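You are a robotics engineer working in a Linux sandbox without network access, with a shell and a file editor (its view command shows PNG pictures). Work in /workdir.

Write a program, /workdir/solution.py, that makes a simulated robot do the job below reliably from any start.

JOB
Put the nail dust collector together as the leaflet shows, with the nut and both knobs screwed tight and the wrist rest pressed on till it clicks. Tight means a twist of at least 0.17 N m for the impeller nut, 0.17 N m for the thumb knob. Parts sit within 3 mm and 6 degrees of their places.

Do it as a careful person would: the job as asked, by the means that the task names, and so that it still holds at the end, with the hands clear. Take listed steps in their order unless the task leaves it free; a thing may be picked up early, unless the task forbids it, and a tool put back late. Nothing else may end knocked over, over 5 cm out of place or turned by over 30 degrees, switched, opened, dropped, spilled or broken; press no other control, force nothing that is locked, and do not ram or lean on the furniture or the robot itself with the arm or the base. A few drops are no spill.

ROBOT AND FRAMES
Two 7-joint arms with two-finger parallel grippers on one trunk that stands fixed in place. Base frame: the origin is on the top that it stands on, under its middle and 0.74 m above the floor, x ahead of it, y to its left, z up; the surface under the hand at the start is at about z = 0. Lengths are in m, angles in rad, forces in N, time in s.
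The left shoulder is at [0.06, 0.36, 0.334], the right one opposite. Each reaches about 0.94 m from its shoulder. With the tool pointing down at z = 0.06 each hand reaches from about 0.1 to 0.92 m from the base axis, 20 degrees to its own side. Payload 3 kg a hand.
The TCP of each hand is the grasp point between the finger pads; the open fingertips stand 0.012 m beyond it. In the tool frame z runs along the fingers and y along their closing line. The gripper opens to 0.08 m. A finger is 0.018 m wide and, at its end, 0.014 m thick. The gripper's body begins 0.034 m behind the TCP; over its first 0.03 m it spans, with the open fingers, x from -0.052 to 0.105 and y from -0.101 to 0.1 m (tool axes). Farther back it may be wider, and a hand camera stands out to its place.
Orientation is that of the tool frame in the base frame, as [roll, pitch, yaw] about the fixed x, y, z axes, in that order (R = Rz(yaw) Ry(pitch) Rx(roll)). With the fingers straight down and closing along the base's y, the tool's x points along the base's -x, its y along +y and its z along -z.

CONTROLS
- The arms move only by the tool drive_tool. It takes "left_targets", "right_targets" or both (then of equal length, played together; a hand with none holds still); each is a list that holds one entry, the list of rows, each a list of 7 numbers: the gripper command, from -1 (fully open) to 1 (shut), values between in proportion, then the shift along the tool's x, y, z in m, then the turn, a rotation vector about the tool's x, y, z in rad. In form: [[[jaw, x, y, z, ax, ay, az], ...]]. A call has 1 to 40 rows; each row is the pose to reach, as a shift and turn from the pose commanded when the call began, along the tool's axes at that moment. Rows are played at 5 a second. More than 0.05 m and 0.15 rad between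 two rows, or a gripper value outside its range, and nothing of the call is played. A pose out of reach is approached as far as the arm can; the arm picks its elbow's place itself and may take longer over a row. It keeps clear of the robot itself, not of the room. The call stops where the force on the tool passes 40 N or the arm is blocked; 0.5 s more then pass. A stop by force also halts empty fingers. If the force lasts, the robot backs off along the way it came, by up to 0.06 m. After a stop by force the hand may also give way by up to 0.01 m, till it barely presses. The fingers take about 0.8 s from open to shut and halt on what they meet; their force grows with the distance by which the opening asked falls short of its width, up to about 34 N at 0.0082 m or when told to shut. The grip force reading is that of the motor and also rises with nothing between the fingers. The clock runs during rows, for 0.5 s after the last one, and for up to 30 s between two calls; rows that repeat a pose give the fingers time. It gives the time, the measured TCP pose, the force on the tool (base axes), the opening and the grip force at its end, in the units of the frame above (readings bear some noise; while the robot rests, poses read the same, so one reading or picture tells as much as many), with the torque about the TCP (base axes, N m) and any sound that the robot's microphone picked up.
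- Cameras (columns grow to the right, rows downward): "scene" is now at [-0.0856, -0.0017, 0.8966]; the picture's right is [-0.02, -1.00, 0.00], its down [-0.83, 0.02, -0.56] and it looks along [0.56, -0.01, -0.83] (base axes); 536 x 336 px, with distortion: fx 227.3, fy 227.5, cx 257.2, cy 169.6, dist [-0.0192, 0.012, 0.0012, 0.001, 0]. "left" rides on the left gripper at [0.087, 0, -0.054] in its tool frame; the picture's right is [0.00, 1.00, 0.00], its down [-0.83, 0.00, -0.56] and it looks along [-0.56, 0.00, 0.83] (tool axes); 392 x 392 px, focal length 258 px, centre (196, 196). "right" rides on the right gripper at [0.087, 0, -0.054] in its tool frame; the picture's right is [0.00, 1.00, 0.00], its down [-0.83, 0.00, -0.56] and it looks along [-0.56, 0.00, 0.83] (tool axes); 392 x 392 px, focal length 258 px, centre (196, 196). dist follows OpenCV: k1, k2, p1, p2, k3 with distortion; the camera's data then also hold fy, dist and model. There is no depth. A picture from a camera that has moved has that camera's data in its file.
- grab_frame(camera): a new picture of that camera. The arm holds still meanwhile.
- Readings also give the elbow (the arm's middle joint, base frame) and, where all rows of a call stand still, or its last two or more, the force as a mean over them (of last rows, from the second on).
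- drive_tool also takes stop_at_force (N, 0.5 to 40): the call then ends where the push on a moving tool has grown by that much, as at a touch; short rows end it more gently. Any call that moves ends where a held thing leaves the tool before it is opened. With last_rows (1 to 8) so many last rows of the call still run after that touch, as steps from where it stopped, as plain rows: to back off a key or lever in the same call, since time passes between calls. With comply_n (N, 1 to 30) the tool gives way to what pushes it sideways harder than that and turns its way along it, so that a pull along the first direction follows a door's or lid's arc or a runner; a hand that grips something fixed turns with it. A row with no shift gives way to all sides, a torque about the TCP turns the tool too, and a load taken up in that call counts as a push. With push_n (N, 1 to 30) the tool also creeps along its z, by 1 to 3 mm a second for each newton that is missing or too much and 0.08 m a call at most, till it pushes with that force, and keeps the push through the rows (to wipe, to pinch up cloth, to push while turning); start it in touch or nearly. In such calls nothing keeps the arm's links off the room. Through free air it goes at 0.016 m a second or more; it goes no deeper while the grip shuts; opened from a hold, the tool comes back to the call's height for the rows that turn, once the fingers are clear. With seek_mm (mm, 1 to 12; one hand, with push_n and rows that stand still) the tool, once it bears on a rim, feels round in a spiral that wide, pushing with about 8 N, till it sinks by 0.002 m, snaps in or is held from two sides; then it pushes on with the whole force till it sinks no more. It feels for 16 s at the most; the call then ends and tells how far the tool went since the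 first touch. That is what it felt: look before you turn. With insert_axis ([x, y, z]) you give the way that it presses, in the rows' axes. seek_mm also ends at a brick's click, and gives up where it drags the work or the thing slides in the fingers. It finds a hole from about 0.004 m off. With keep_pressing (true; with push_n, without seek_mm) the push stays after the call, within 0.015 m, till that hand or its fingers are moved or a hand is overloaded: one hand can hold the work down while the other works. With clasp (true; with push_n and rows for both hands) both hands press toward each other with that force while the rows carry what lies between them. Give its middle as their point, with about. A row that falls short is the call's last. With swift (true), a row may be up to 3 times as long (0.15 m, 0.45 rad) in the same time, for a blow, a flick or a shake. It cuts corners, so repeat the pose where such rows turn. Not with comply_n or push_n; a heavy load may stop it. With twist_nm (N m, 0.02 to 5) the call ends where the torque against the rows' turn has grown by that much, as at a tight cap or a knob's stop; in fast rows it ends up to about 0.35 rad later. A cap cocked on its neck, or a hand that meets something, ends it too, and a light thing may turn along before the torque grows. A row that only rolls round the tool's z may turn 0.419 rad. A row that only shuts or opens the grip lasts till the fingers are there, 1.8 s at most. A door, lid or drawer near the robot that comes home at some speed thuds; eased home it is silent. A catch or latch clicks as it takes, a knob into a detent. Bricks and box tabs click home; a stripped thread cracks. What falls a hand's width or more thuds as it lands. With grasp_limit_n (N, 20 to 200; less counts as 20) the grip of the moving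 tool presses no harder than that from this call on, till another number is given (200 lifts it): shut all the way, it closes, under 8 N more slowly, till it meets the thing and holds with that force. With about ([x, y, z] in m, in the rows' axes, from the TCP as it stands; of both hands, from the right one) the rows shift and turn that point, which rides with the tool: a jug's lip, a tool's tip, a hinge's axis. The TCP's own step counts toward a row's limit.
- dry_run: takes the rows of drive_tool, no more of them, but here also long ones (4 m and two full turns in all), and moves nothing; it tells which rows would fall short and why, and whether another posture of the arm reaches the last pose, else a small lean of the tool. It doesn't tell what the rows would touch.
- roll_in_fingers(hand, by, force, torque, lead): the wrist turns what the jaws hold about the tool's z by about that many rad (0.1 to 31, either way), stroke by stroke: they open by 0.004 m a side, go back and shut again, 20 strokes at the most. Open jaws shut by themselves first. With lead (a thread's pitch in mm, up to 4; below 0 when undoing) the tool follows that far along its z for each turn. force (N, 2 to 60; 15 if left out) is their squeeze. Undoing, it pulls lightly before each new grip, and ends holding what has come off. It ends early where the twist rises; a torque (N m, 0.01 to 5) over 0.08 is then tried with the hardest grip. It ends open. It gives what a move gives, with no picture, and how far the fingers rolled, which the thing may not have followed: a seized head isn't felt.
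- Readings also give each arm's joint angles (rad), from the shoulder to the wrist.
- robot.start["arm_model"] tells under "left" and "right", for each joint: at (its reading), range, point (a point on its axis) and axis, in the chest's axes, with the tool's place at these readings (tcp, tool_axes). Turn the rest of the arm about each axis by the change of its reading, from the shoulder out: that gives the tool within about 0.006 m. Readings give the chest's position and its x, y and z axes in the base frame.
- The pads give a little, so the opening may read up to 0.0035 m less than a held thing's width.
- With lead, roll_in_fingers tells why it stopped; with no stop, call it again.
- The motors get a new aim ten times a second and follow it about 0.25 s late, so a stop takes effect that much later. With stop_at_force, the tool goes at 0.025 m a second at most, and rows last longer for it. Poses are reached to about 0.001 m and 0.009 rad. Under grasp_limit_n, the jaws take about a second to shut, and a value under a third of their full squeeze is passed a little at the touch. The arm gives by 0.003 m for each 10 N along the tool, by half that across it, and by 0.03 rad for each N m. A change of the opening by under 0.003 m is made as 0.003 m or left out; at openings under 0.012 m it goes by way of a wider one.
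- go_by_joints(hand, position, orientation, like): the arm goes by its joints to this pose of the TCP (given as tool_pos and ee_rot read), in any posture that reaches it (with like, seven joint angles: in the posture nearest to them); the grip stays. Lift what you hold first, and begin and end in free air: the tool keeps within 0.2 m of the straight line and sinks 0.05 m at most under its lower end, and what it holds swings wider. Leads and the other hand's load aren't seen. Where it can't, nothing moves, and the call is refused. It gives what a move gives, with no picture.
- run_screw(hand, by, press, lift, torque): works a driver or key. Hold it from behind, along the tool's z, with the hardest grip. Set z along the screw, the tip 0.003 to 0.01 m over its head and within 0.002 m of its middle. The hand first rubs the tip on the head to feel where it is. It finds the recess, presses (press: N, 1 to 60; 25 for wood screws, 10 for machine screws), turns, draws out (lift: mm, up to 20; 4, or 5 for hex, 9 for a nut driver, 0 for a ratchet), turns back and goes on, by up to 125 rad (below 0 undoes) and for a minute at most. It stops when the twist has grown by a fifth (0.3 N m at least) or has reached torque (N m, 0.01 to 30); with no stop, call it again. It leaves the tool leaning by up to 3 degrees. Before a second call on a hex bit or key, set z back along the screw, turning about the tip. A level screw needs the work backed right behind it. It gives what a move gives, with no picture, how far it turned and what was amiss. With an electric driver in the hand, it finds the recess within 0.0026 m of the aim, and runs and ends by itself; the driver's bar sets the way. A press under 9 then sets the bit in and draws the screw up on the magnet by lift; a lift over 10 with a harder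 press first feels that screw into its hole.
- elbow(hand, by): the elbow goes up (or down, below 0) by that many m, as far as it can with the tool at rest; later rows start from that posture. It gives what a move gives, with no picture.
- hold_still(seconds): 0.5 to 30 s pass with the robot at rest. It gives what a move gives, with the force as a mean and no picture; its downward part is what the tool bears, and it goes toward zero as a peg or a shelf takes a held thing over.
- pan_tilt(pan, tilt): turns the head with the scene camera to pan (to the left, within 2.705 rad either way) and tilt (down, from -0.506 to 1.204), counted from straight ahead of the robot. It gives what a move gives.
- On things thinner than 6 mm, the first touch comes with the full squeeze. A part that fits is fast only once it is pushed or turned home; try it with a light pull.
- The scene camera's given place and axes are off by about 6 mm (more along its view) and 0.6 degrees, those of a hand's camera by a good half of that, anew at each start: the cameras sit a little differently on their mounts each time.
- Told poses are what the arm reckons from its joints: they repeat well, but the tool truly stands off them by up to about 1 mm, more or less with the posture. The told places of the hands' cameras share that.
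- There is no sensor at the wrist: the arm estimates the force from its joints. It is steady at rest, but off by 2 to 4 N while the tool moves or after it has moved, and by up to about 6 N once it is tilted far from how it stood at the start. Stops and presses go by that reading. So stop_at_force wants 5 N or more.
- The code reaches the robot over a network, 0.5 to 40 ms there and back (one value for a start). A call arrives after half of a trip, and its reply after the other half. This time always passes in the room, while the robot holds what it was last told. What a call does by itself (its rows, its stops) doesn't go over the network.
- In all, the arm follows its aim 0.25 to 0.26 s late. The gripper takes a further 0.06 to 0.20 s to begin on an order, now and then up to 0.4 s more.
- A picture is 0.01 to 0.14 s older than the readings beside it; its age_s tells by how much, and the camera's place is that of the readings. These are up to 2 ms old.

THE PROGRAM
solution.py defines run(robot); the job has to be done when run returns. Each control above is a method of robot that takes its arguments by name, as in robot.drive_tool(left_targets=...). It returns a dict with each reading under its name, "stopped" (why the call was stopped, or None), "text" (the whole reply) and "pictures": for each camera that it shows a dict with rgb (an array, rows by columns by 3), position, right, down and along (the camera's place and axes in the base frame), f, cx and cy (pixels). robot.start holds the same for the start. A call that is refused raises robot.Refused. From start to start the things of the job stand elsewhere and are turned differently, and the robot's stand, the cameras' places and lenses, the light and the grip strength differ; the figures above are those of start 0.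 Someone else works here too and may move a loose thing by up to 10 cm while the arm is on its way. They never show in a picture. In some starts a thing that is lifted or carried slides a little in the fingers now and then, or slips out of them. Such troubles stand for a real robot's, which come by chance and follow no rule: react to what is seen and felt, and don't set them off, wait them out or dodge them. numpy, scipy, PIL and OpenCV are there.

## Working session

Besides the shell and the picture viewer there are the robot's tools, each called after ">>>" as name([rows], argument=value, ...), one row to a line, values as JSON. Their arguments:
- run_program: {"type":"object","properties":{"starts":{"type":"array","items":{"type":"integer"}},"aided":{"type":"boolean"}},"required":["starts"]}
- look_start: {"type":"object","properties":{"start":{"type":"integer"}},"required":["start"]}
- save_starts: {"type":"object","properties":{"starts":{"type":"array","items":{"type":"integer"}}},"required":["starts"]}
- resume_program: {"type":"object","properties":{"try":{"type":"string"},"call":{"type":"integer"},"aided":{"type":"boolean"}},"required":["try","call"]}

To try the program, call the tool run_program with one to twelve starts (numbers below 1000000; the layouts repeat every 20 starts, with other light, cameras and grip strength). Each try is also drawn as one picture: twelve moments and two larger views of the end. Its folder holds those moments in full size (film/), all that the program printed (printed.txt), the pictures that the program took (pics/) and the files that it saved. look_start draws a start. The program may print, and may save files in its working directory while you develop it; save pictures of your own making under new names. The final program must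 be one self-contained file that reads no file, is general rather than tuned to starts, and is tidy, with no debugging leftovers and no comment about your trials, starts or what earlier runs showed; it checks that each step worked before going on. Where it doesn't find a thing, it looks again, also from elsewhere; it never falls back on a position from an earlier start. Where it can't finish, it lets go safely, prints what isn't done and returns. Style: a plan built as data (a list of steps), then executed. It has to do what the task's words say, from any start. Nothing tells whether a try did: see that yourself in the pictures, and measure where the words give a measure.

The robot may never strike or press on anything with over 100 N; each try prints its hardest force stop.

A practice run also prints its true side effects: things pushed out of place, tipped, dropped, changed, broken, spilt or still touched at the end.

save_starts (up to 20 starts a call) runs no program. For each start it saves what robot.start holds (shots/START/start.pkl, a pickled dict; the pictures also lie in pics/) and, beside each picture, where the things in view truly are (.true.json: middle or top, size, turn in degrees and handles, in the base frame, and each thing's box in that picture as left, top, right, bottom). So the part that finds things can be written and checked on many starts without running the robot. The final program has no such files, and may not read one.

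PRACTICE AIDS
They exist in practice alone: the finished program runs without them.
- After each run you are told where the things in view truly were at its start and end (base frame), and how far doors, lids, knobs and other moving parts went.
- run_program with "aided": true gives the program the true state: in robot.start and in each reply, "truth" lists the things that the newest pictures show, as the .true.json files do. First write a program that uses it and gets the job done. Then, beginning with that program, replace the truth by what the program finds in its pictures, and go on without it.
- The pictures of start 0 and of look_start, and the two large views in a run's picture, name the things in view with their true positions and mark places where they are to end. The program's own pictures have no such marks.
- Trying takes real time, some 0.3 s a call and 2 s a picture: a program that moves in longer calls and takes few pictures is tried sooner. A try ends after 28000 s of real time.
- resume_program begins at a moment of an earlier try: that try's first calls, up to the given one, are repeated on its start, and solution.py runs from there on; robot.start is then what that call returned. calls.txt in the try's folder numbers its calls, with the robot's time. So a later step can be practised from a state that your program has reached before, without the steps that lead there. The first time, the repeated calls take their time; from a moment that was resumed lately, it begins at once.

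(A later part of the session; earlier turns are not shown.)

```bash
cd /workdir && cat src/5_job.py | head -620
```

```text
# ---------------------------------------------------------------- the bench

STATIONS = [                    # where the cameras look down from: first, and when looking again
    [('left', 550, 290), ('right', 520, -60), ('right', 550, -350)],
    [('left', 440, 420), ('left', 620, 140), ('right', 620, -180), ('right', 440, -480)],
    [('left', 620, 430), ('left', 450, 130), ('right', 450, -170), ('right', 620, -500)]]


class Bench:
    """What stands where, and how the arms look at it and move about in it."""

    def __init__(self, robot):
        self.arms = {side: Arm(robot, side) for side in ('left', 'right')}
        self.housing = self.leaflet = None
        self.overviews = []         # the pictures of the last survey
        self.loose = []             # Things that were spotted on the table in them
        self.doubtful = []          # and what else might be a part, there or on the housing
        self.fitted = []            # Things that are assembled, in the housing's frame
        self.setbacks = 0           # how many the step in hand has met
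        self.dice = np.random.default_rng(0)

    def things(self, but=None):
        """Everything that is known, less what may be the given thing."""
        fixed = [thing for thing in (self.housing, self.leaflet) if thing]
        loose = [thing for thing in self.loose if but is None or not but.may_be(thing)]
        return fixed + loose + self.assembled()

    def forget(self, part):
        self.loose = [thing for thing in self.loose if not part.may_be(thing)]

    def assembled(self):
        return [Thing(part.kind, self.housing.pose @ part.pose) for part in self.fitted]

    def over_housing(self, thing):
        return bool(self.housing.distance([*thing.middle[:2], 8]) < 0)

    def other(self, arm):
        return self.arms['left' if arm.side == 'right' else 'right']

    def arm_for(self, point):
        """Gives the arm nearest to a point, with the other one out of its way."""
        arm = min(self.arms.values(), key=lambda arm: norm(arm.shoulder - point))
        self.park(self.other(arm))
        return arm

    # -- moving about

    def clearance(self, arm, pose, things, opening=None):
        """About how far the arm stays from table and things: as it is, or empty at this opening."""
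        bodies = [Thing(hand(round(opening or arm.opening)), pose)]
        if arm.load and not opening:
            bodies.append(Thing(arm.load.kind, pose @ arm.load.pose))
        forearm = np.linspace(*arm.posture(pose)[:2], 8)
        lowest = min(apply(body.pose, body.kind.shape.points)[:, 2].min() for body in bodies)
        return min(lowest + 1, *[thing.distance(forearm).min() - 70 for thing in things],
                   *[body.gap(thing) for body in bodies for thing in things], 25)

    def choose(self, arm, options, things, usable=lambda note: True):
        """Of (cost, tool pose, opening, note), the pose and note with the best room for its cost.

        After setbacks the costs are shaken, so that the same choice is not made over and over.
        """
        options = [(cost + self.dice.uniform(0, self.setbacks), *rest) for cost, *rest in options]
        best, best_worth = None, -np.inf
        for cost, pose, opening, note in sorted(options, key=lambda option: option[0]):
            if 8 - cost <= best_worth:
                break
            room = 8 if arm.reaches(pose) else 0
            for back in (0, 15, 40):
                if room > 1.5:
                    room = min(room, self.clearance(arm, pose @ shift(z=-back), things, opening))
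            if room > 1.5 and room - cost > best_worth and usable(note):
                best, best_worth = (pose, note), room - cost
        return best

    def travel(self, arm, goal, but=None):
        """Go to a pose in free air by the lowest way that is clear and that the arm can follow."""
        arm.raise_elbow()
        things, start = self.things(but), arm.aim
        room = min(12, *[self.clearance(arm, pose, things) - 1 for pose in (start, goal)])
        ways = [(0, 0)] * int(norm(goal[:2, 3] - start[:2, 3]) < 30)
        ways += [(height, 0) for height in (80, 95, 110, 125, 145, 170, 230)]
        for height, out in ways + [(260, 80), (340, 80)]:
            up, over = (arm.uncramped(shift(out, 0, max(height - pose[2, 3], 0)) @ pose)
                        for pose in (start, goal))
            legs = [(one, two, across) for one, two, across in
                    ((start, up, False), (up, over, True), (over, goal, False))
                    if not np.allclose(one, two, atol=1e-3)]
            checks = [(pose, max(room, 8) if across else room)
                      for *ends, across in legs for pose in arm.path(*ends, 20, unwind=across)]
            if (all(self.clearance(arm, pose, things) >= needed for pose, needed in checks)
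                    and arm.can_follow([pose for pose, _ in checks] + [goal])):
                for _, stop, across in legs:
                    arm.follow(arm.path(arm.aim, stop, 40, unwind=across))
                    arm.raise_elbow()
                return
        raise Setback(f'there is no clear way for the {arm.side} arm')

    def park(self, arm):
        self.travel(arm, arm.parking)

    # -- looking

    def survey(self, stations, kinds):
        """Look at the whole table from above; find housing, leaflet and parts of these kinds."""
        views = []
        for side, group in itertools.groupby(stations, key=lambda station: station[0]):
            arm = self.arms[side]
            if self.housing:
                self.park(self.other(arm))
            arm.open_to(80)
            for _, x, y in group:
                camera = frame([x, y, 440], np.array([[0, 1, 0], [1, 0, 0], [0, 0, -1]]))
                self.travel(arm, camera @ inv(arm.eye))
                views.append(arm.look())
            self.park(arm)
        self.housing = self.standing(HOUSING, views, around(90), self.housing)
        self.leaflet = self.standing(LEAFLET, views, np.linspace(0.85, 2.3, 30), self.leaflet)
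        self.overviews = views
        self.spot_parts(kinds)

    def standing(self, kind, views, yaws, known):
        """The housing or the leaflet as the pictures show it, or else as it was last seen."""
        guesses = spot_all(kind, views, 0, yaws)[:3] + [known] * bool(known)
        others = [thing for thing in self.things() if thing.kind is not kind]
        found = best_fit(guesses, views, others, STANDING, COARSE[2:]) if guesses else None
        if found and found.support > 0.8 * SEEN:
            return found
        if known is None:
            raise Setback(f'the {kind.name} is not to be seen')
        return known

    def spot_parts(self, kinds):
        """Note where parts of these kinds seem to lie, on the table or astray on the housing."""
        self.loose, self.doubtful = [], []
        for kind, stray in itertools.product(dict.fromkeys(kinds), (False, True)):
            found, count = [], kinds.count(kind)
            screens = [self.leaflet] if stray else [self.leaflet, self.housing]
            yaws = around(72)[:36] if kind.turns else [0.0]
            for thing in spot_all(kind, self.overviews, DECK - 10 if stray else 3, yaws):
                if (self.over_housing(thing) == stray and len(found) < 2 * count
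                        and not any(other.covers(thing) for other in found + self.loose)
                        and not any(screen.hides(thing.middle[None], thing.seen_from)[0]
                                    for screen in screens)):
                    found.append(thing)
            sure = 0 if stray else count
            self.loose += found[:sure]
            self.doubtful += found[sure:]

    def look_round(self, arm, point, height, but=None):
        """Three pictures of a point from as many sides, with the tool upright over it."""
        things, phase = self.things(but), self.dice.uniform(0, 0.26)
        for rise in (0, 25, 50, 100):
            over = arm.uncramped(shift(*point) @ shift(z=height + rise) @ DOWN)
            ring = [over @ turn(z=phase) @ spin for spin in ALL_ROUND]
            ring = [pose for pose in ring if arm.reaches(pose)
                    and self.clearance(arm, pose, things) > 10
                    and not any(thing.hides([point + [0, 0, 6]], (pose @ arm.eye)[:3, 3])[0]
                                for thing in (self.housing, self.leaflet))]
            if len(ring) >= 7:
                break
        else:
            return []
        ring.sort(key=arm.roll, reverse=bool(arm.last_joint > np.mean(arm.roll_range)))
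        views = []
        for sixth in (1, 3, 5):
            self.travel(arm, ring[len(ring) * sixth // 6], but)
            views.append(arm.look())
        return views

    def measure_housing(self, views, extra=(), calibrate=False):
        """Gives whether close pictures show the housing well enough to tell just where it is."""
        if not views:
            raise Setback('there is no room for a close look at the housing')
        others = [thing for thing in self.things() if thing is not self.housing] + list(extra)
        on_table = Thing(HOUSING, shift(z=-self.housing.pose[2, 3]) @ self.housing.pose)
        housing = fit(on_table, views, others, STANDING, calibrate=calibrate)
        if min(housing.support, 1.3 * fit(housing, views[-1:], others, reaches=()).support) < SEEN:
            return False
        self.housing = housing
        return True

    def calibrate(self, arm):
        """Find how the camera sits on the hand, from pictures of the housing."""
        arm.mount = np.eye(4)
        over = apply(self.housing.pose, [0, -15, DECK])
        views = self.look_round(arm, over, 130) + self.look_round(arm, over, 60)
        if not all(self.measure_housing(views, calibrate=True) for _ in range(2)):
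            raise Setback('the housing is not where it was')
        self.park(arm)

    def identify(self, guess, views):
        """Gives the loose part that close pictures show where something was spotted, or None."""
        others = [thing for thing in self.things(but=guess) if thing.kind is not SMALL]
        fitted = self.assembled()

        def has_room(part):
            points = apply(part.pose, [*part.kind.shape.points, [0, 0, part.kind.waist]])
            return (points[:, 2].min() > -5
                    and all(other.distance(points).min() > -6 for other in others)
                    and all(other.kind is not part.kind or norm(other.middle - part.middle) > 10
                            for other in fitted))

        def worth(part):
            return has_room(part), part.score

        def best(guesses, reaches):
            fits = [fit(guess, views, others, reaches=reaches) for guess in guesses]
            return polished(max(fits, key=worth), views, others)

        found = [best(guesses, COARSE)
                 for kind in ((NUT, KNOB) if guess.kind is SMALL else (guess.kind,))
                 for guesses in (resting_poses(guess, kind), search(guess, kind, views, self.dice))]
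        part = max(found, key=worth)
        kind = part.kind
        if kind.small:
            kind = KNOB if shade(part, views, others) < 0.4 else NUT
        part = best([way for thing in found for way in look_alikes(thing, kind)], COARSE[2:])
        part = levelled(part, views, others)
        needed = SEEN * (1.1 if tilt(part.pose) > 0.01 else 0.8)
        return part if part.support > needed and has_room(part) else None


# ---------------------------------------------------------------- handling the parts

LEANS = np.radians([0, 15, -15, 30, -30, 45, -45, 60, -60, 75, -75, 90])
SHELVES = [(0, PEG_Y, DECK), (75, -86, DECK), (-75, -86, DECK)]     # level places on the housing
TABLE_END = 160                 # how far beyond the housing's middle a part may be drawn


class Handler(Bench):
    """Finding the parts and getting them into the fingers, upright and in line."""

    def __init__(self, robot):
        super().__init__(robot)
        self.steps = []             # the steps that remain, the one in hand first
        self.judged = []            # where close looks were taken, and the kind that each showed
        self.sighted_by = None      # the arm that measured the housing since the last survey
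        self.earlier = {}           # the first picture from each station in the step in hand

    def survey_for_parts(self, stations):
        """Survey the table for the parts that are still to be fitted, the large ones first."""
        kinds, self.sighted_by = [step.kind for step in self.steps], None
        self.survey(stations, [kind for kind in kinds if not kind.small]
                    + [SMALL for kind in kinds if kind.small])
        self.earlier = dict(zip(stations, self.overviews)) | self.earlier

    def sight(self, arm):
        """Measure the housing round the seat that is to be filled; gives the pictures."""
        step = self.steps[0]
        over = apply(self.housing.pose, [*step.seat[:2], step.entry + 20])
        views = self.look_round(arm, over, 45 + 0.3 * step.kind.shape.radius)
        seated = Thing(step.kind, self.housing.pose @ shift(*step.seat))
        self.sighted_by = arm if self.measure_housing(views, [seated]) else None
        return views

    def astray(self, guess):
        """How far something spotted lies from where the part last left the fingers."""
        return min((norm(arm.left_at - guess.middle[:2]) for arm in self.arms.values()
                    if arm.left_at is not None), default=np.inf)

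    def promise(self, guess, kind):
        """How likely it is that something spotted is a part of this kind."""
        worth = (min(guess.score, 0.65) - 0.35 * self.over_housing(guess)
                 + 0.6 * np.exp(-(self.astray(guess) / 80) ** 2))
        verdicts = [seen for at, seen in self.judged if norm(at[:2] - guess.middle[:2]) < 12]
        if verdicts:
            return worth + (1 if verdicts[-1] is kind else -1)
        if kind.small:
            lightness = np.clip(shade(guess, self.overviews, []) - 0.52, -0.2, 0.2)
            worth += 0.6 * (lightness if kind is NUT else -lightness)
        return worth

    def changes(self, kind, stations):
        """Where a part that left the fingers may have come to lie, going by what has changed."""
        guesses, found = [guess for station, view in zip(stations, self.overviews)
                          for guess in spot_changes(kind, view, self.earlier[station])], []
        for guess in guesses:
            guess.score *= np.exp(-self.astray(guess) / 200)
        for guess in sorted(guesses, key=lambda guess: -guess.score):
            if guess.score > 0.04 and all(other.distance(guess.middle) > 8 for other in found):
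                found.append(guess)
        return found

    def guesses(self, kind, stations):
        """Survey the table; gives the places where a part may lie, the likeliest first."""
        self.survey_for_parts(stations)
        sort = SMALL if kind.small else kind
< truncated lines 291-323 >
... choose."""
        for spin in spins:
            pose = place @ spin @ inv(load.pose)
            yield 0.5 * abs(arm.wound(pose)), pose, opening, place @ spin

    def shelving(self, arm, load):
        """The tool's pose and the place for standing a load upright, or None."""
        shelves = [self.housing.pose @ shift(*shelf) for shelf in SHELVES if load.kind.small]
        for place in self.open_places(load.kind, arm.pose[:3, 3]) + shelves:
            options = self.placings(arm, load, place, load.kind.grip.opening, ALL_ROUND)
            choice = self.choose(arm, options, self.things())
            if choice:
                return choice

    def grips(self, kind, pinch, leans):
        banks = [(0, 0), *itertools.product((0.2, -0.2), (0, 3))] if kind.turns else [(0, 0)]
        return [Grip(pinch, lean, *bank, along) for lean, bank, along in
                itertools.product(leans, banks, set(np.linspace(-1, 1, 5) * pinch.slack))]

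    def plan_grasp(self, arm, part):
        """The best way to take a part: the tool's pose, and the part's spin and the grip."""
        kind, options = part.kind, []

        @lru_cache(maxsize=None)
        def usable(grip):
            load = Thing(kind, inv(grip.pose))
            if not kind.small and Thing(hand(round(grip.opening)), np.eye(4)).gap(load) < 0.5:
                return False
            if grip.pinch is not kind.grip.pinch:
                return bool(self.plan_passing(arm, load, grip.pinch.width))
            return grip.straight or bool(self.shelving(arm, load))

        for pinch in kind.pinches:
            for grip, spin in itertools.product(self.grips(kind, pinch, LEANS), kind.spins):
                pose = part.pose @ spin @ grip.pose
                if tilt(pose @ DOWN) < 0.85:
                    cost = (4 * tilt(pose @ DOWN) + 3 * abs(pose[2, 1]) + 15 * abs(grip.bank)
                            + 0.7 * grip.rise + 0.06 * abs(grip.along)
                            + 0.2 * abs(arm.roll(pose) - arm.last_joint)
                            + (3 * (not grip.straight) + 4 * abs(grip.lean)
                               if pinch is kind.grip.pinch else 12))
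                    options.append((cost, pose, grip.opening, (spin, grip)))
        return self.choose(arm, options, self.things(but=part), lambda note: usable(note[1]))

    def pick(self, arm, part, views, spin, grip):
        """Take a part up with one of its grips."""
        kind, others, upright = part.kind, self.things(but=part), tilt(part.pose) < 1e-3
        arm.open_to(grip.opening + 30)
        self.travel(arm, part.pose @ spin @ grip.pose @ shift(z=-40), but=part)
        last = arm.look()
        part = fit(part, [*views, last], others, UPRIGHT if upright else FREE, FINE)
        if fit(part, [last], others, reaches=()).support < 0.6 * SEEN:
            raise Setback(f'the {kind.name} is not where it was')
        self.reach_round(arm, part, part.pose @ spin @ grip.pose, grip.opening)
        self.grasp(arm, Thing(kind, part.pose @ spin), grip)
        self.lift(arm, part)

    def reach_round(self, arm, part, pose, opening):
        """Bring the open fingers round a part from just above it."""
        arm.open_to(opening)
        if arm.creep(pose, pose[:3, 2], gaps=(20, 9, 4, 0)):
            if norm(arm.pose[:3, 3] - pose[:3, 3]) > 5:
                raise Setback(f'the fingers met something on their way to the {part.kind.name}')
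            arm.move(arm.aim @ shift(z=-1.5))

    def grasp(self, arm, part, grip):
        """Shut the fingers on a part and reckon how it lies between them."""
        arm.shut()
        if abs(arm.opening - (grip.pinch.width - 1)) > 2.5:
            arm.open_to(grip.opening)
            raise Setback(f'the fingers did not close on the {part.kind.name} as they should')
        pads = inv(arm.pose) @ part.pose @ grip.pads
        pads = shift(pads[0, 3], 0, pads[2, 3]) @ turn(y=np.arctan2(pads[0, 2], pads[2, 2]))
        arm.load, arm.width = Thing(part.kind, pads @ inv(grip.pads)), arm.opening

    def lift(self, arm, part):
        arm.home, arm.left_at = arm.pose, None
        self.forget(part)
        arm.move(shift(z=30) @ arm.aim)

    def any_grips(self, part):
        """Ways to get hold of a nut or knob however it lies, as options for choose."""
        points = apply(part.pose, part.kind.shape.points)
        foot = shift(*part.middle[:2], points[:, 2].min()) @ turn(z=heading(self.housing.pose))
        highest = np.ptp(points[:, 2]) - (13 if abs(part.pose[2, 2]) < 0.7 else 7)
        for spin in ALL_ROUND:
            width = 2 * abs(apply(inv(foot @ spin), points)[:, 1]).max()
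            for lean, aside, tips, play in itertools.product(
                    np.linspace(-0.8, 0.8, 13), (0, 5, -5), np.arange(3, highest, 4), (7, 16)):
                pads = shift(aside, 0, tips + 8 * np.cos(lean) + 9 * abs(np.sin(lean)))
                grip = spin @ pads @ DOWN @ turn(y=lean) @ shift(z=-4)
                cost = 2 * abs(lean) + (abs(aside) + tips + width - play) / 4
                yield cost, foot @ grip, width + play, (grip, width + play)

    def drag_clear(self, arm, part):
        """Draw a part into the open with shut fingers pressed on it; gives it as it lies there."""
        kind, others = part.kind, self.things(but=part)

        def room(pull):
            return min(Thing(kind, pull @ part.pose).gap(other, 50) for other in others)

        pulls = [shift(*length * spin[:3, 0]) for length in (25, 45) for spin in ALL_ROUND]
        pull = max((pull for pull in pulls
                    if apply(pull, part.middle)[0] < self.housing.middle[0] + TABLE_END),
                   key=room, default=np.eye(4))
        plumb = part.middle + np.arange(kind.shape.radius, -10, -1)[:, None] * [0, 0, 1]
        top = shift(*plumb[part.distance(plumb).clip(0).argmin()])
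        options = [(4 * abs(lean) + 0.3 * abs(arm.wound(top @ spin @ DOWN)),
                    top @ spin @ DOWN @ turn(y=lean) @ shift(z=-12), 1, None)
                   for lean in LEANS[:7] for spin in ALL_ROUND]
        choice = self.choose(arm, options, others)
        if choice is None or self.over_housing(part) or room(pull) < room(np.eye(4)) + 10:
            raise Setback(f'there is no room to grip the {kind.name}')
        arm.shut()
        self.travel(arm, shift(z=25) @ choice[0], but=part)
        if not arm.feel(shift(z=-8) @ choice[0]):
            raise Setback(f'the {kind.name} is not where it was')
        pressed = shift(z=-1.5) @ arm.aim
        arm.follow([pressed] + arm.path(pressed, pull @ pressed, 5))
        arm.move(shift(z=30) @ arm.aim)
        self.forget(part)
        return Thing(SMALL if kind.small else kind, pull @ part.pose)

    def move_clear(self, arm, part):
        """Get a hemmed-in part into the open; gives it as it lies there."""
        choice = part.kind.small and self.choose(arm, self.any_grips(part), self.things(but=part))
        if not choice:
            return self.drag_clear(arm, part)
        pose, (grip, opening) = choice
        options = [option for place in self.open_places(part.kind, part.middle) for option in
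                   self.placings(arm, Thing(SMALL, inv(grip)), place, 46, ALL_ROUND)]
        choice = self.choose(arm, options, self.things(but=part))
        if choice is None:
            raise Setback(f'there is no room to lay the {part.kind.name} down')
        arm.open_to(opening)
        self.travel(arm, pose @ shift(z=-45), but=part)
        self.reach_round(arm, part, pose, opening)
        arm.shut()
        if arm.opening < 8:
            raise Setback(f'the {part.kind.name} is not where it was')
        arm.load, arm.width = Thing(part.kind, inv(arm.pose) @ part.pose), arm.opening
        self.lift(arm, part)
        arm.home, place = choice
        self.put_down(arm)
        return Thing(SMALL, place)

    def put_down(self, arm):
        """Lower the load at its home till it stands, and let go."""
        self.travel(arm, shift(z=30) @ arm.home)
        arm.feel(shift(z=-12) @ arm.home)
        arm.move(shift(z=0.5) @ arm.aim)
        arm.open_to(arm.opening + PLAY)
        arm.move(arm.aim @ shift(z=-40))

    def plan_passing(self, giver, load, opening):
        """The giver's pose for passing a load, and the taker's with the spin and grip; or None."""
        taker, kind = self.other(giver), load.kind
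        place = shift(560, 0, 200) @ turn(x=-taker.sign * np.pi / 2)
        options = [(cost + 2 * tilt(pose @ DOWN) + 2 * (1 - pose[2, 0]), pose, opening, pose)
                   for cost, pose, *_ in self.placings(giver, load, place, opening, ALL_ROUND)]
        grips = self.grips(kind, kind.grip.pinch, LEANS[:5])

        def taking(giving):
            ways = [(giving @ load.pose @ spin @ grip.pose @ shift(z=-1.5), spin, grip)
                    for grip in grips if not grip.bank for spin in kind.spins]
            return self.choose(
                taker, [(abs(grip.lean) + 0.02 * abs(grip.along) + 0.3 * abs(taker.wound(pose)),
                         pose, grip.opening + 6, (spin, grip)) for pose, spin, grip in ways],
                self.things() + [Thing(hand(round(opening)), giving)])

        choice = self.choose(giver, options, self.things(), taking)
        return choice and (choice[0], taking(choice[0])[1])

    def hand_over(self, giver):
        """Pass a part to the other hand, which takes it as it is fitted; gives that arm."""
        taker, kind = self.other(giver), giver.load.kind
        plan = self.plan_passing(giver, giver.load, giver.opening)
        if plan is None:
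            raise Setback(f'there is no room to hand the {kind.name} over')
        giving, (spin, grip) = plan
        self.travel(giver, giving)
        giver.check_load()
        part = Thing(kind, giver.pose @ giver.load.pose @ spin)
        pose = part.pose @ grip.pose @ shift(z=-1.5)
        taker.open_to(grip.opening + 6)
        self.travel(taker, pose @ shift(z=-120))
        try:
            taker.move(pose @ shift(z=-30))
            if taker.creep(pose, pose[:3, 2]) and norm(taker.pose[:3, 3] - pose[:3, 3]) > 3:
                raise Setback(f'the hands met while passing the {kind.name}')
            self.grasp(taker, part, grip)
        except Setback:
            taker.move(pose @ shift(z=-120))
            self.park(taker)
            raise
        taker.home = None
        giver.open_to(giver.opening + 2 * PLAY)
        giver.move(giver.aim @ shift(z=-100))
        self.park(giver)
        return taker

    def stand_up(self, arm):
        """Stand the part that an arm holds upright in a free place; gives it as it stands."""
        kind, choice = arm.load.kind, self.shelving(arm, arm.load)
        if choice is None:
            raise Setback(f'there is no room to stand the {kind.name} up')
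        arm.home, place = choice
        self.put_down(arm)
        return Thing(SMALL if kind.small else kind, place)

    def fetch(self, kind):
        """Gives the arm that holds a part of this kind ready to go on."""
        hint = None
        for _ in range(4):
            arm, part, views = self.find(kind, hint)
            choice = self.plan_grasp(arm, part)
            if choice is None:
                hint = self.move_clear(arm, part)
                continue
            spin, grip = choice[1]
            self.pick(arm, part, views, spin, grip)
            if grip.pinch is not kind.grip.pinch:
                arm = self.hand_over(arm)
            elif (self.sighted_by is arm and grip.straight
                  and (tilt(part.pose) < 1e-3 or not kind.small)):
                return arm
            hint = self.stand_up(arm)
        raise Setback(f'the {kind.name} will not stand upright')

    def let_go(self):
        """Put down whatever is held, and take the hands out of the way."""
        for arm in sorted(self.arms.values(), key=lambda arm: arm.load is not None):
            for attempt in range(4):
                try:
                    arm.back_off()
                    if attempt > 1:
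                        arm.untangle()
                    if arm.load and arm.home is None:
                        self.stand_up(arm)
                    elif arm.load:
                        self.put_down(arm)
                    self.park(arm)
                    break
                except Setback as setback:
                    print(f'while letting go: {setback}')


# ---------------------------------------------------------------- fitting the parts

class Assembly(Handler):
    """Setting the parts on their seats, making them fast and checking them."""

    def __init__(self, robot):
        super().__init__(robot)
        self.calibrated = False
        self.outlooks = itertools.cycle(STATIONS)
        self.offered = False        # whether the part of the step in hand has been over its seat

    def insert(self, arm, step):
        """Set the load on its seat and let go; gives the part as it then stands."""
        kind, depth, self.offered = step.kind, step.entry - step.rests, True
        place = self.housing.pose @ shift(*step.seat[:2], step.rests + 3)
        options = self.placings(arm, arm.load, place, arm.opening + 8, kind.spins)
        choice = self.choose(arm, options, self.things())
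        if choice is None:
            raise Setback(f'there is no room to set the {kind.name} on its seat')
        seat = inv(self.housing.pose) @ shift(z=-3) @ choice[0] @ arm.load.pose

        def holding(x=0.0, y=0.0, z=0.0):
            """The pose of the tool that has the load this far off its seat."""
            return shift(x, y, z) @ self.housing.pose @ seat @ inv(arm.load.pose)

        def off_seat():
            return arm.pose[:3, 3] - holding()[:3, 3]

        self.travel(arm, holding(z=depth + 20))
        view = arm.check_load()
        if fit(self.housing, [view], self.assembled(), reaches=()).support < 0.7 * SEEN:
            self.sight(arm)
            if self.sighted_by is not arm:
                raise Setback('the housing is not where it was')
            self.travel(arm, holding(z=depth + 20))
        offsets = np.mgrid[-3:3.1:0.2, -3:3.1:0.2].reshape(2, -1).T
        chances, gaps = np.exp(-norm(offsets, axis=1) ** 2 / 2), (10, 6, 3, 1, 0)
        sunk = min(depth / 2, 5)
        for _ in range(24):
            touched = (arm.creep(holding(*offsets[chances.argmax()], depth + 1.5), (0, 0, -1), gaps)
                       or arm.feel(shift(z=-12 - off_seat()[2]) @ arm.aim, step=1.5))
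            if off_seat()[2] > sunk:
                arm.check_load()
            *aside, height = off_seat()
            if not touched or (kind.small and height < -4):
                raise Setback(f'the {kind.name} missed its seat')
            if height <= sunk:
                part = Thing(kind, arm.pose @ arm.load.pose)
                arm.open_to(arm.opening + 8)
                return part
            chances *= 1 - 0.85 * np.exp(-(norm(offsets - aside, axis=1) / 0.65) ** 4)
```

```bash
cd /workdir && sed -n 286,326p src/5_job.py; echo ........; sed -n 618,764p src/5_job.py
```

```text
    def guesses(self, kind, stations):
        """Survey the table; gives the places where a part may lie, the likeliest first."""
        self.survey_for_parts(stations)
        sort = SMALL if kind.small else kind
        spotted = [thing for thing in self.loose + self.doubtful if thing.kind is sort]
        spotted.sort(key=lambda thing: -self.promise(thing, kind))
        changed = self.changes(sort, stations)[:3]
        first = changed[:1] + spotted[:1] if kind.small else spotted[:1] + changed[:1]
        return first + changed[1:] + spotted[1:5]

    def find(self, kind, hint=None):
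        """Gives the arm to use, a part of this kind and close pictures of it."""
        for stations in [None] * bool(hint) + STATIONS:
            for guess in self.guesses(kind, stations) if stations else [hint]:
                arm = self.arm_for(guess.middle)
                if self.sighted_by is not arm:
                    self.sight(arm)
                height = 60 + 0.3 * guess.kind.shape.radius
                close = self.look_round(arm, guess.middle, height, but=guess)
                part = self.identify(guess, close) if close else None
                self.judged.append((guess.middle, part and part.kind))
                if part and part.kind is kind:
                    return arm, part, close
        raise Setback(f'the {kind.name} is not to be found')

    def open_places(self, kind, near):
        """Places on the table with room for a part; fresh ones off the boards' edges come first."""
        grid = itertools.product(np.arange(-80, 41, 20), np.arange(-350, 351, 25), [0])
        places, radius = self.housing.middle * [1, 1, 0] + list(grid), kind.shape.radius
        room = np.min([thing.distance(places + [0, 0, 12]) for thing in self.things()], 0) - radius
        plain = np.max([plainness(places, radius + 4, view) for view in self.overviews], 0)
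        used = sum(norm(places[:, :2] - at[:2], axis=1) < 30 for at, _ in self.judged)
        cost = norm(places - near, axis=1) / 8 - np.minimum(room, 70) - 100 * plain + 20 * used
        return [shift(*places[index]) for index in np.argsort(cost) if room[index] > 8][:15:3]

    def placings(self, arm, load, place, opening, spins):
        """The ways to hold a load at a place, as options for choose."""
        for spin in spins:
            pose = place @ spin @ inv(load.pose)
            yield 0.5 * abs(arm.wound(pose)), pose, opening, place @ spin
........
                arm.open_to(arm.opening + 8)
                return part
            chances *= 1 - 0.85 * np.exp(-(norm(offsets - aside, axis=1) / 0.65) ** 4)
            arm.move(shift(z=max(depth + 4.5 - height, 7)) @ arm.aim)
            gaps = (2, 1, 0)
        raise Setback(f'the {kind.name} does not find its seat')

    def look_at_seat(self, arm, step):
        """Gives the step's part if it is seen to have entered its seat, else None."""
        kind = step.kind
        arm.back_off()
        arm.open_to(80)
        views, others = self.sight(arm), self.things()
        guesses = [Thing(kind, self.housing.pose @ shift(*step.seat[:2], height))
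                   for height in (step.seat[2], step.rests, step.entry)]
        guesses = [way for guess in guesses for way in look_alikes(guess, kind)]
        part = best_fit(guesses, views, others, reaches=COARSE[1:])
        part = levelled(polished(part, views, others), views, others)
        off = inv(self.housing.pose @ shift(*step.seat)) @ part.pose
        in_line = (norm(apply(off, kind.shape.middle)[:2]) < 2.5 and tilt(off) < 0.1
                   and abs(heading(off)) * (kind.turns > 0) < 0.08)
        entered = step.seat[2] - 3 < part.pose[2, 3] < step.rests + 2
        return part if part.support > 0.9 * SEEN and in_line and entered else None

    def carry_out(self, step):
        """Do a step, going on from wherever it has come to."""
        if not self.calibrated:
            self.survey_for_parts(next(self.outlooks))
            for arm in self.arms.values():
                self.calibrate(arm)
            self.calibrated = True
        part = None
        if self.offered:
            self.survey_for_parts(STATIONS[0])
            arm = self.arm_for(apply(self.housing.pose, step.seat))
            part = self.look_at_seat(arm, step)
        if part is None:
            arm = self.fetch(step.kind)
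            part = self.insert(arm, step)
        if step.fasten:
            step.fasten(self, arm, step, part)
        part = self.look_at_seat(arm, step)
        if part is None or part.pose[2, 3] > step.seat[2] + 2:
            raise Setback(f'the {step.kind.name} does not sit as it should')
        self.fitted.append(Thing(step.kind, shift(*step.seat)))

    def begin(self, steps):
        """Make ready for the first of the steps that remain."""
        self.steps, self.offered, self.setbacks, self.earlier = steps, False, 0, {}
        for arm in self.arms.values():
            arm.left_at, arm.sounds = None, []


PITCH = 1.0                     # of the threads
TIGHT, FIRM = 0.2, 0.4          # N m; the twist that shows a screw is tight, and the most it gets


def screw_tight(job, arm, step, part):
    """Turn a nut or knob down till the wrist feels it tight, and then give it a firm stroke.

    The strokes are half turns in the middle of the wrist's range: toward its ends the whole arm
    swings along, and its shoulder could touch the leaflet.
    """
    kind, width = step.kind, step.kind.grip.pinch.width
    axis = shift(*apply(part.pose, [0, 0, 5])[:2]) @ turn(z=heading(arm.aim @ DOWN))
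    axis = axis @ turn(z=-arm.sign * arm.wound(axis @ DOWN))

    def grip_at(turned, yaw):
        height = max(part.pose[2, 3] - PITCH * turned / (2 * np.pi), step.seat[2] + 0.5)
        return axis @ shift(z=height) @ turn(z=yaw) @ kind.grip.pose

    def stroke(turned, **arguments):
        arm.follow(arm.path(arm.aim, grip_at(turned, np.pi / 2), 40, unwind=True))
        return arm.roll_in_fingers(width, **arguments)

    pose = grip_at(0, 0)
    if norm(arm.pose[:3, 3] - pose[:3, 3]) > 15:
        arm.open_to(kind.grip.opening)
        job.travel(arm, shift(z=30) @ pose)
        if arm.creep(pose, (0, 0, -1)) and arm.pose[2, 3] > pose[2, 3] + 3:
            raise Setback(f'the fingers met something on their way to the {kind.name}')
    for turned in np.pi * np.arange(20):
        if stroke(turned, by=np.pi, force=15, torque=TIGHT, lead=PITCH):
            stroke(turned, by=1, force=60, torque=FIRM)
            return
    raise Setback(f'the {kind.name} does not get tight')


def press_home(job, arm, step, part):
    """Press on a part with shut fingers, harder and harder, till it clicks."""
    for along in (0, 35, -35):
        arm.back_off()
        arm.shut()
        top = job.housing.pose @ shift(*step.seat) @ shift(along, 0, 2 * step.kind.shape.middle[2])
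        pose = min((top @ spin @ DOWN @ shift(z=-12) for spin in step.kind.spins),
                   key=lambda pose: abs(arm.wound(pose)))
        job.travel(arm, shift(z=18) @ pose)
        if not arm.feel(shift(z=-5) @ pose):
            raise Setback(f'the {step.kind.name} is not where it was')
        for force in (14, 20, 25, 30):
            arm.drive([arm.aim] * 8, push_n=force)
            if any(word in sound for sound in arm.sounds for word in ('snap', 'click')):
                return
    raise Setback(f'the {step.kind.name} does not click')


# ---------------------------------------------------------------- the plan

@dataclass
class Step:
    name: str
    kind: Kind
    seat: tuple                 # where the part belongs, in the housing's frame
    entry: float                # the height at which it meets the rim of its seat
    rests: float                # the height at which it is let go, before it is made fast
    fasten: Optional[Callable] = None


PLAN = [
    Step('impeller on the shaft', IMPELLER, (0, 0, 16), entry=47, rests=16),
    Step('impeller nut tight', NUT, (0, 0, 36), entry=47, rests=42, fasten=screw_tight),
    Step('filter in its pocket', FILTER, (0, 0, 54), entry=60, rests=54),
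    Step('grille over the studs', GRILLE, (0, 0, 60), entry=75, rests=60),
    Step('first knob tight', KNOB, (STUD, 0, 64), entry=75, rests=70, fasten=screw_tight),
    Step('second knob tight', KNOB, (-STUD, 0, 64), entry=75, rests=70, fasten=screw_tight),
    Step('wrist rest clicked on', REST, (0, PEG_Y, 60), entry=68, rests=62.5, fasten=press_home),
]
TRIES = 12


def run(robot):
    job = Assembly(robot)
    for number, step in enumerate(PLAN):
        job.begin(PLAN[number:])
        while job.setbacks < TRIES:
            try:
                job.carry_out(step)
                break
            except Setback as setback:
                print(f'{step.name}: {setback}')
                job.setbacks += 1
                job.let_go()
        else:
            print('Not done: ' + ', '.join(step.name for step in PLAN[number:]))
            return
    job.let_go()
    print('The dust collector is put together.')
```

```bash
cd /workdir && cat src/4_arm.py
```

```text
# ---------------------------------------------------------------- the arms

TOUCH = 7                       # N; a push that has grown by this much is a touch
NEAREST, FARTHEST = 230, 705    # how far from the shoulder the wrist works


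class Arm:
    """One arm: where it is, what it holds, and how it moves."""

    def __init__(self, robot, side):
        self.robot, self.side, self.sign = robot, side, 1 if side == 'left' else -1
        model = robot.start['arm_model'][side]
        self.shoulder = 1000 * (np.array(model['point'][0]) + robot.start['chest position'])
        self.roll_range, self.easy_joints = model['range'][6], model['at']
        self.parking = shift(470, self.sign * 470, 330) @ DOWN
        self.jaw = -1.0
        self.load = None            # the Thing in the fingers, in the tool frame
        self.width = 0.0            # the opening at which it was gripped
        self.home = None            # the pose of the tool at which it can be put back
        self.left_at = None         # where a load last left the fingers
        self.sounds = []            # what was heard while it moved
        self.mount = np.eye(4)      # from the camera's told pose to its true one
        self.note(robot.start)
        self.aim = self.pose        # the pose last commanded
        self.eyes = [inv(self.pose) @ camera_pose(robot.start['pictures'][side])]

    @property
    def eye(self):
        """The camera's told pose in the tool frame."""
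        mean = np.mean(self.eyes, axis=0)
        return frame(mean[:3, 3], mean[:3, :3])

    def note(self, reply):
        """Take in the readings of a reply."""
        position, angles, opening, elbow, joints = (
            np.array(reply[f'{self.side}_{name}'])
            for name in ('tool_pos', 'ee_rot', 'gripper_width', 'elbow', 'joint angles'))
        self.pose = frame(1000 * position, Rotation.from_euler('xyz', angles).as_matrix())
        self.opening, self.elbow, self.last_joint = 1000 * float(opening), 1000 * elbow, joints[6]
        self.sounds += [line for line in reply['text'].splitlines() if line.startswith('heard')]
        if reply['stopped']:
            self.aim = self.pose
        if self.load and self.opening < 0.4 * self.width:
            name, self.load, self.left_at = self.load.kind.name, None, self.pose[:2, 3]
            raise Setback(f'the {name} slipped out of the fingers')
        return reply

    def order(self, control, **arguments):
        """Call a control that moves this arm; gives its reply."""
        try:
            return getattr(self.robot, control)(**arguments)
        except self.robot.Refused as refusal:
            raise Setback(f'the {self.side} arm refused: {refusal}') from refusal

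    def look(self):
        picture = self.robot.grab_frame(camera=self.side)['pictures'][self.side]
        self.eyes.append(inv(self.pose) @ camera_pose(picture))
        return View(picture, self)

    def check_load(self):
        """See how far the load has slid out of the fingers; gives the picture."""
        view, load = self.look(), self.load
        views = [view.in_tool_frame()]
        guesses = [Thing(load.kind, shift(z=slide) @ load.pose) for slide in np.arange(-3, 10, 0.5)]
        slid = best_fit(guesses, views, reaches=())
        if not load.kind.small:
            sagged = best_fit(guesses[::4], views, freedom=(2, 0, 5, 0, 0.2, 0))
            slid = sagged if sagged.support > slid.support + 0.2 else slid
        if slid.support > SEEN:
            self.load = slid
        return view

    def posture(self, pose):
        """About where wrist and elbow lie for a pose of the tool, and the last joint's angle."""
        wrist = hub = apply(pose, [0, 0, -207])
        for _ in range(2):
            reach = wrist - self.shoulder
            ahead, length = unit(reach), norm(reach)
            along = min((327 ** 2 - 393 ** 2 + length ** 2) / (2 * length), 327)
            elbow = (self.shoulder + along * ahead
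                     + np.sqrt(max(327 ** 2 - along ** 2, 0)) * unit([0, 0, 1] - ahead[2] * ahead))
            back = unit((elbow - hub) @ pose[:3, :2])
            wrist = hub + 88 * pose[:3, :2] @ back
        roll, lowest = self.sign * np.arctan2(back[1], back[0]), np.mean(self.roll_range) - np.pi
        return wrist, elbow, (roll - lowest) % (2 * np.pi) + lowest

    def roll(self, pose):
        return self.posture(pose)[2]

    def wound(self, pose):
        """About how far the last joint is from the middle of its range."""
        return self.roll(pose) - np.mean(self.roll_range)

    def reaches(self, pose):
        """Whether the arm takes a pose with its elbow up and its joints short of their ends."""
        wrist, elbow, roll = self.posture(pose)
        elbow, shoulder = apply(inv(pose), [elbow, self.shoulder])[:, :2]
        return (self.roll_range[0] + 0.45 < roll < self.roll_range[1] - 0.45
                and NEAREST < norm(wrist - self.shoulder) < FARTHEST
                and elbow @ unit(shoulder) > 90)

    def uncramped(self, pose):
        """The pose, moved outward if it lies too near the shoulder."""
        outward = shift(*10 * unit((pose[:3, 3] - self.shoulder) * [1, 1, 0]))
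        while norm(self.posture(pose)[0] - self.shoulder) < NEAREST + 5:
            pose = outward @ pose
        return pose

    def path(self, start, goal, step, unwind=False):
        """Poses on a line from start to goal; unwinding, it rolls as the last joint allows."""
        change = inv(start) @ goal
        lean, roll = rotvec(swing(change)), heading(change)
        if unwind:
            allowed = self.sign * (self.last_joint - self.roll(goal))
            roll += 2 * np.pi * round((allowed - roll) / (2 * np.pi))
        count = 1 + int(max(norm(change[:3, 3]) / step, (norm(lean) + abs(roll)) / 0.14))
        return [start @ shift(*part * change[:3, 3]) @ turn(*part * lean) @ turn(z=part * roll)
                for part in np.arange(1, count + 1) / count]

    def targets(self, poses):
        """The rows for these poses, with turns that run on smoothly past a half turn."""
        rows, last = [], np.zeros(3)
        for change in inv(self.aim) @ np.array(poses):
            vector = rotvec(change)
            last = vector - 2 * np.pi * unit(vector) if norm(vector - last) > np.pi else vector
            rows.append([self.jaw, *(change[:3, 3] / 1000).tolist(), *last.tolist()])
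        return {self.side + '_targets': [rows]}

    def can_follow(self, poses):
        sparse = poses[::-1 - len(poses) // 40][::-1]
        return 'every row is in reach' in self.order('dry_run', **self.targets(sparse))['text']

    def drive(self, poses, **options):
        """One call that plays these poses; gives its reply."""
        reply = self.order('drive_tool', **self.targets(poses), **options)
        self.aim = poses[-1]
        return self.note(reply)

    def follow(self, poses):
        """Go through free air and come to rest."""
        poses = poses + poses[-1:]
        for first in range(0, len(poses), 20):
            reply = self.drive(poses[first:first + 20])
            if reply['stopped']:
                raise Setback(f"the {self.side} arm was stopped: {reply['stopped']}")
        miss = inv(poses[-1]) @ self.pose
        if norm(miss[:3, 3]) > 2 or norm(rotvec(miss)) > 0.02:
            self.aim = self.pose
        if norm(miss[:3, 3]) > 12 or norm(rotvec(miss)) > 0.12:
            raise Setback(f'the {self.side} arm fell short of its goal')

    def move(self, goal):
        self.follow(self.path(self.aim, goal, 40))

    def untangle(self):
        """Rise as far as may be, and go by the joints to park in an easy posture."""
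        self.drive([shift(z=rise) @ self.aim for rise in (30, 60, 90, 120)])
        self.aim, position = self.pose, self.parking[:3, 3] / 1000
        angles = Rotation.from_matrix(self.parking[:3, :3]).as_euler('xyz')
        self.note(self.order('go_by_joints', hand=self.side, position=position.tolist(),
                             orientation=angles.tolist(), like=self.easy_joints))
        self.aim = self.pose

    def back_off(self):
        """Lift the tool off whatever it may be touching."""
        if self.pose[2, 3] < 130:
            self.drive([shift(z=rise) @ self.aim for rise in (20, 40, 40)])
            self.aim = self.pose

    def raise_elbow(self):
        """Bring the elbow back to the top of its circle if it has wandered off."""
        highest = self.posture(self.pose)[1]
        if norm(highest - self.elbow) > 90:
            rise = float(highest[2] - self.elbow[2]) / 1000
            self.note(self.order('elbow', hand=self.side, by=max(rise, 0.01)))

    def feel(self, goal, step=2.0):
        """Go slowly toward a pose; gives whether the tool touched something."""
        poses = self.path(self.aim, goal, step)
        return any(self.drive(poses[first:first + 40], stop_at_force=TOUCH)['stopped']
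                   for first in range(0, len(poses), 40))

    def creep(self, goal, way, gaps=(9, 5, 2, 0)):
        """Come to a pose along a direction, closing in on that line; gives whether it touched."""
        trim = np.eye(4)
        for gap in gaps:
            target = shift(*-gap * np.array(way)) @ goal
            if self.feel(target @ trim, step=4):
                return True
            miss = inv(self.pose) @ target
            trim = trim @ shift(*0.7 * miss[:2, 3]) @ turn(*0.5 * rotvec(miss))
        return False

    def open_to(self, opening):
        if self.load:
            self.left_at = self.pose[:2, 3]
        self.load, self.jaw = None, float(np.clip(1 - opening / 40, -1, 1))
        self.drive([self.aim] * 2)

    def shut(self):
        self.jaw = 1.0
        self.drive([self.aim] * 2)

    def roll_in_fingers(self, width, **arguments):
        """Turn a thing of this width stroke by stroke; gives whether its twist ended that."""
        reply = self.note(self.order('roll_in_fingers', hand=self.side, **arguments))
        self.aim, self.jaw = self.pose, float(np.clip(1 - self.opening / 40, -1, 1))
        if self.opening < width - 3:
            self.open_to(width + 12)
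            raise Setback('the fingers found nothing to turn')
        return 'rose to the torque' in reply['text']
```

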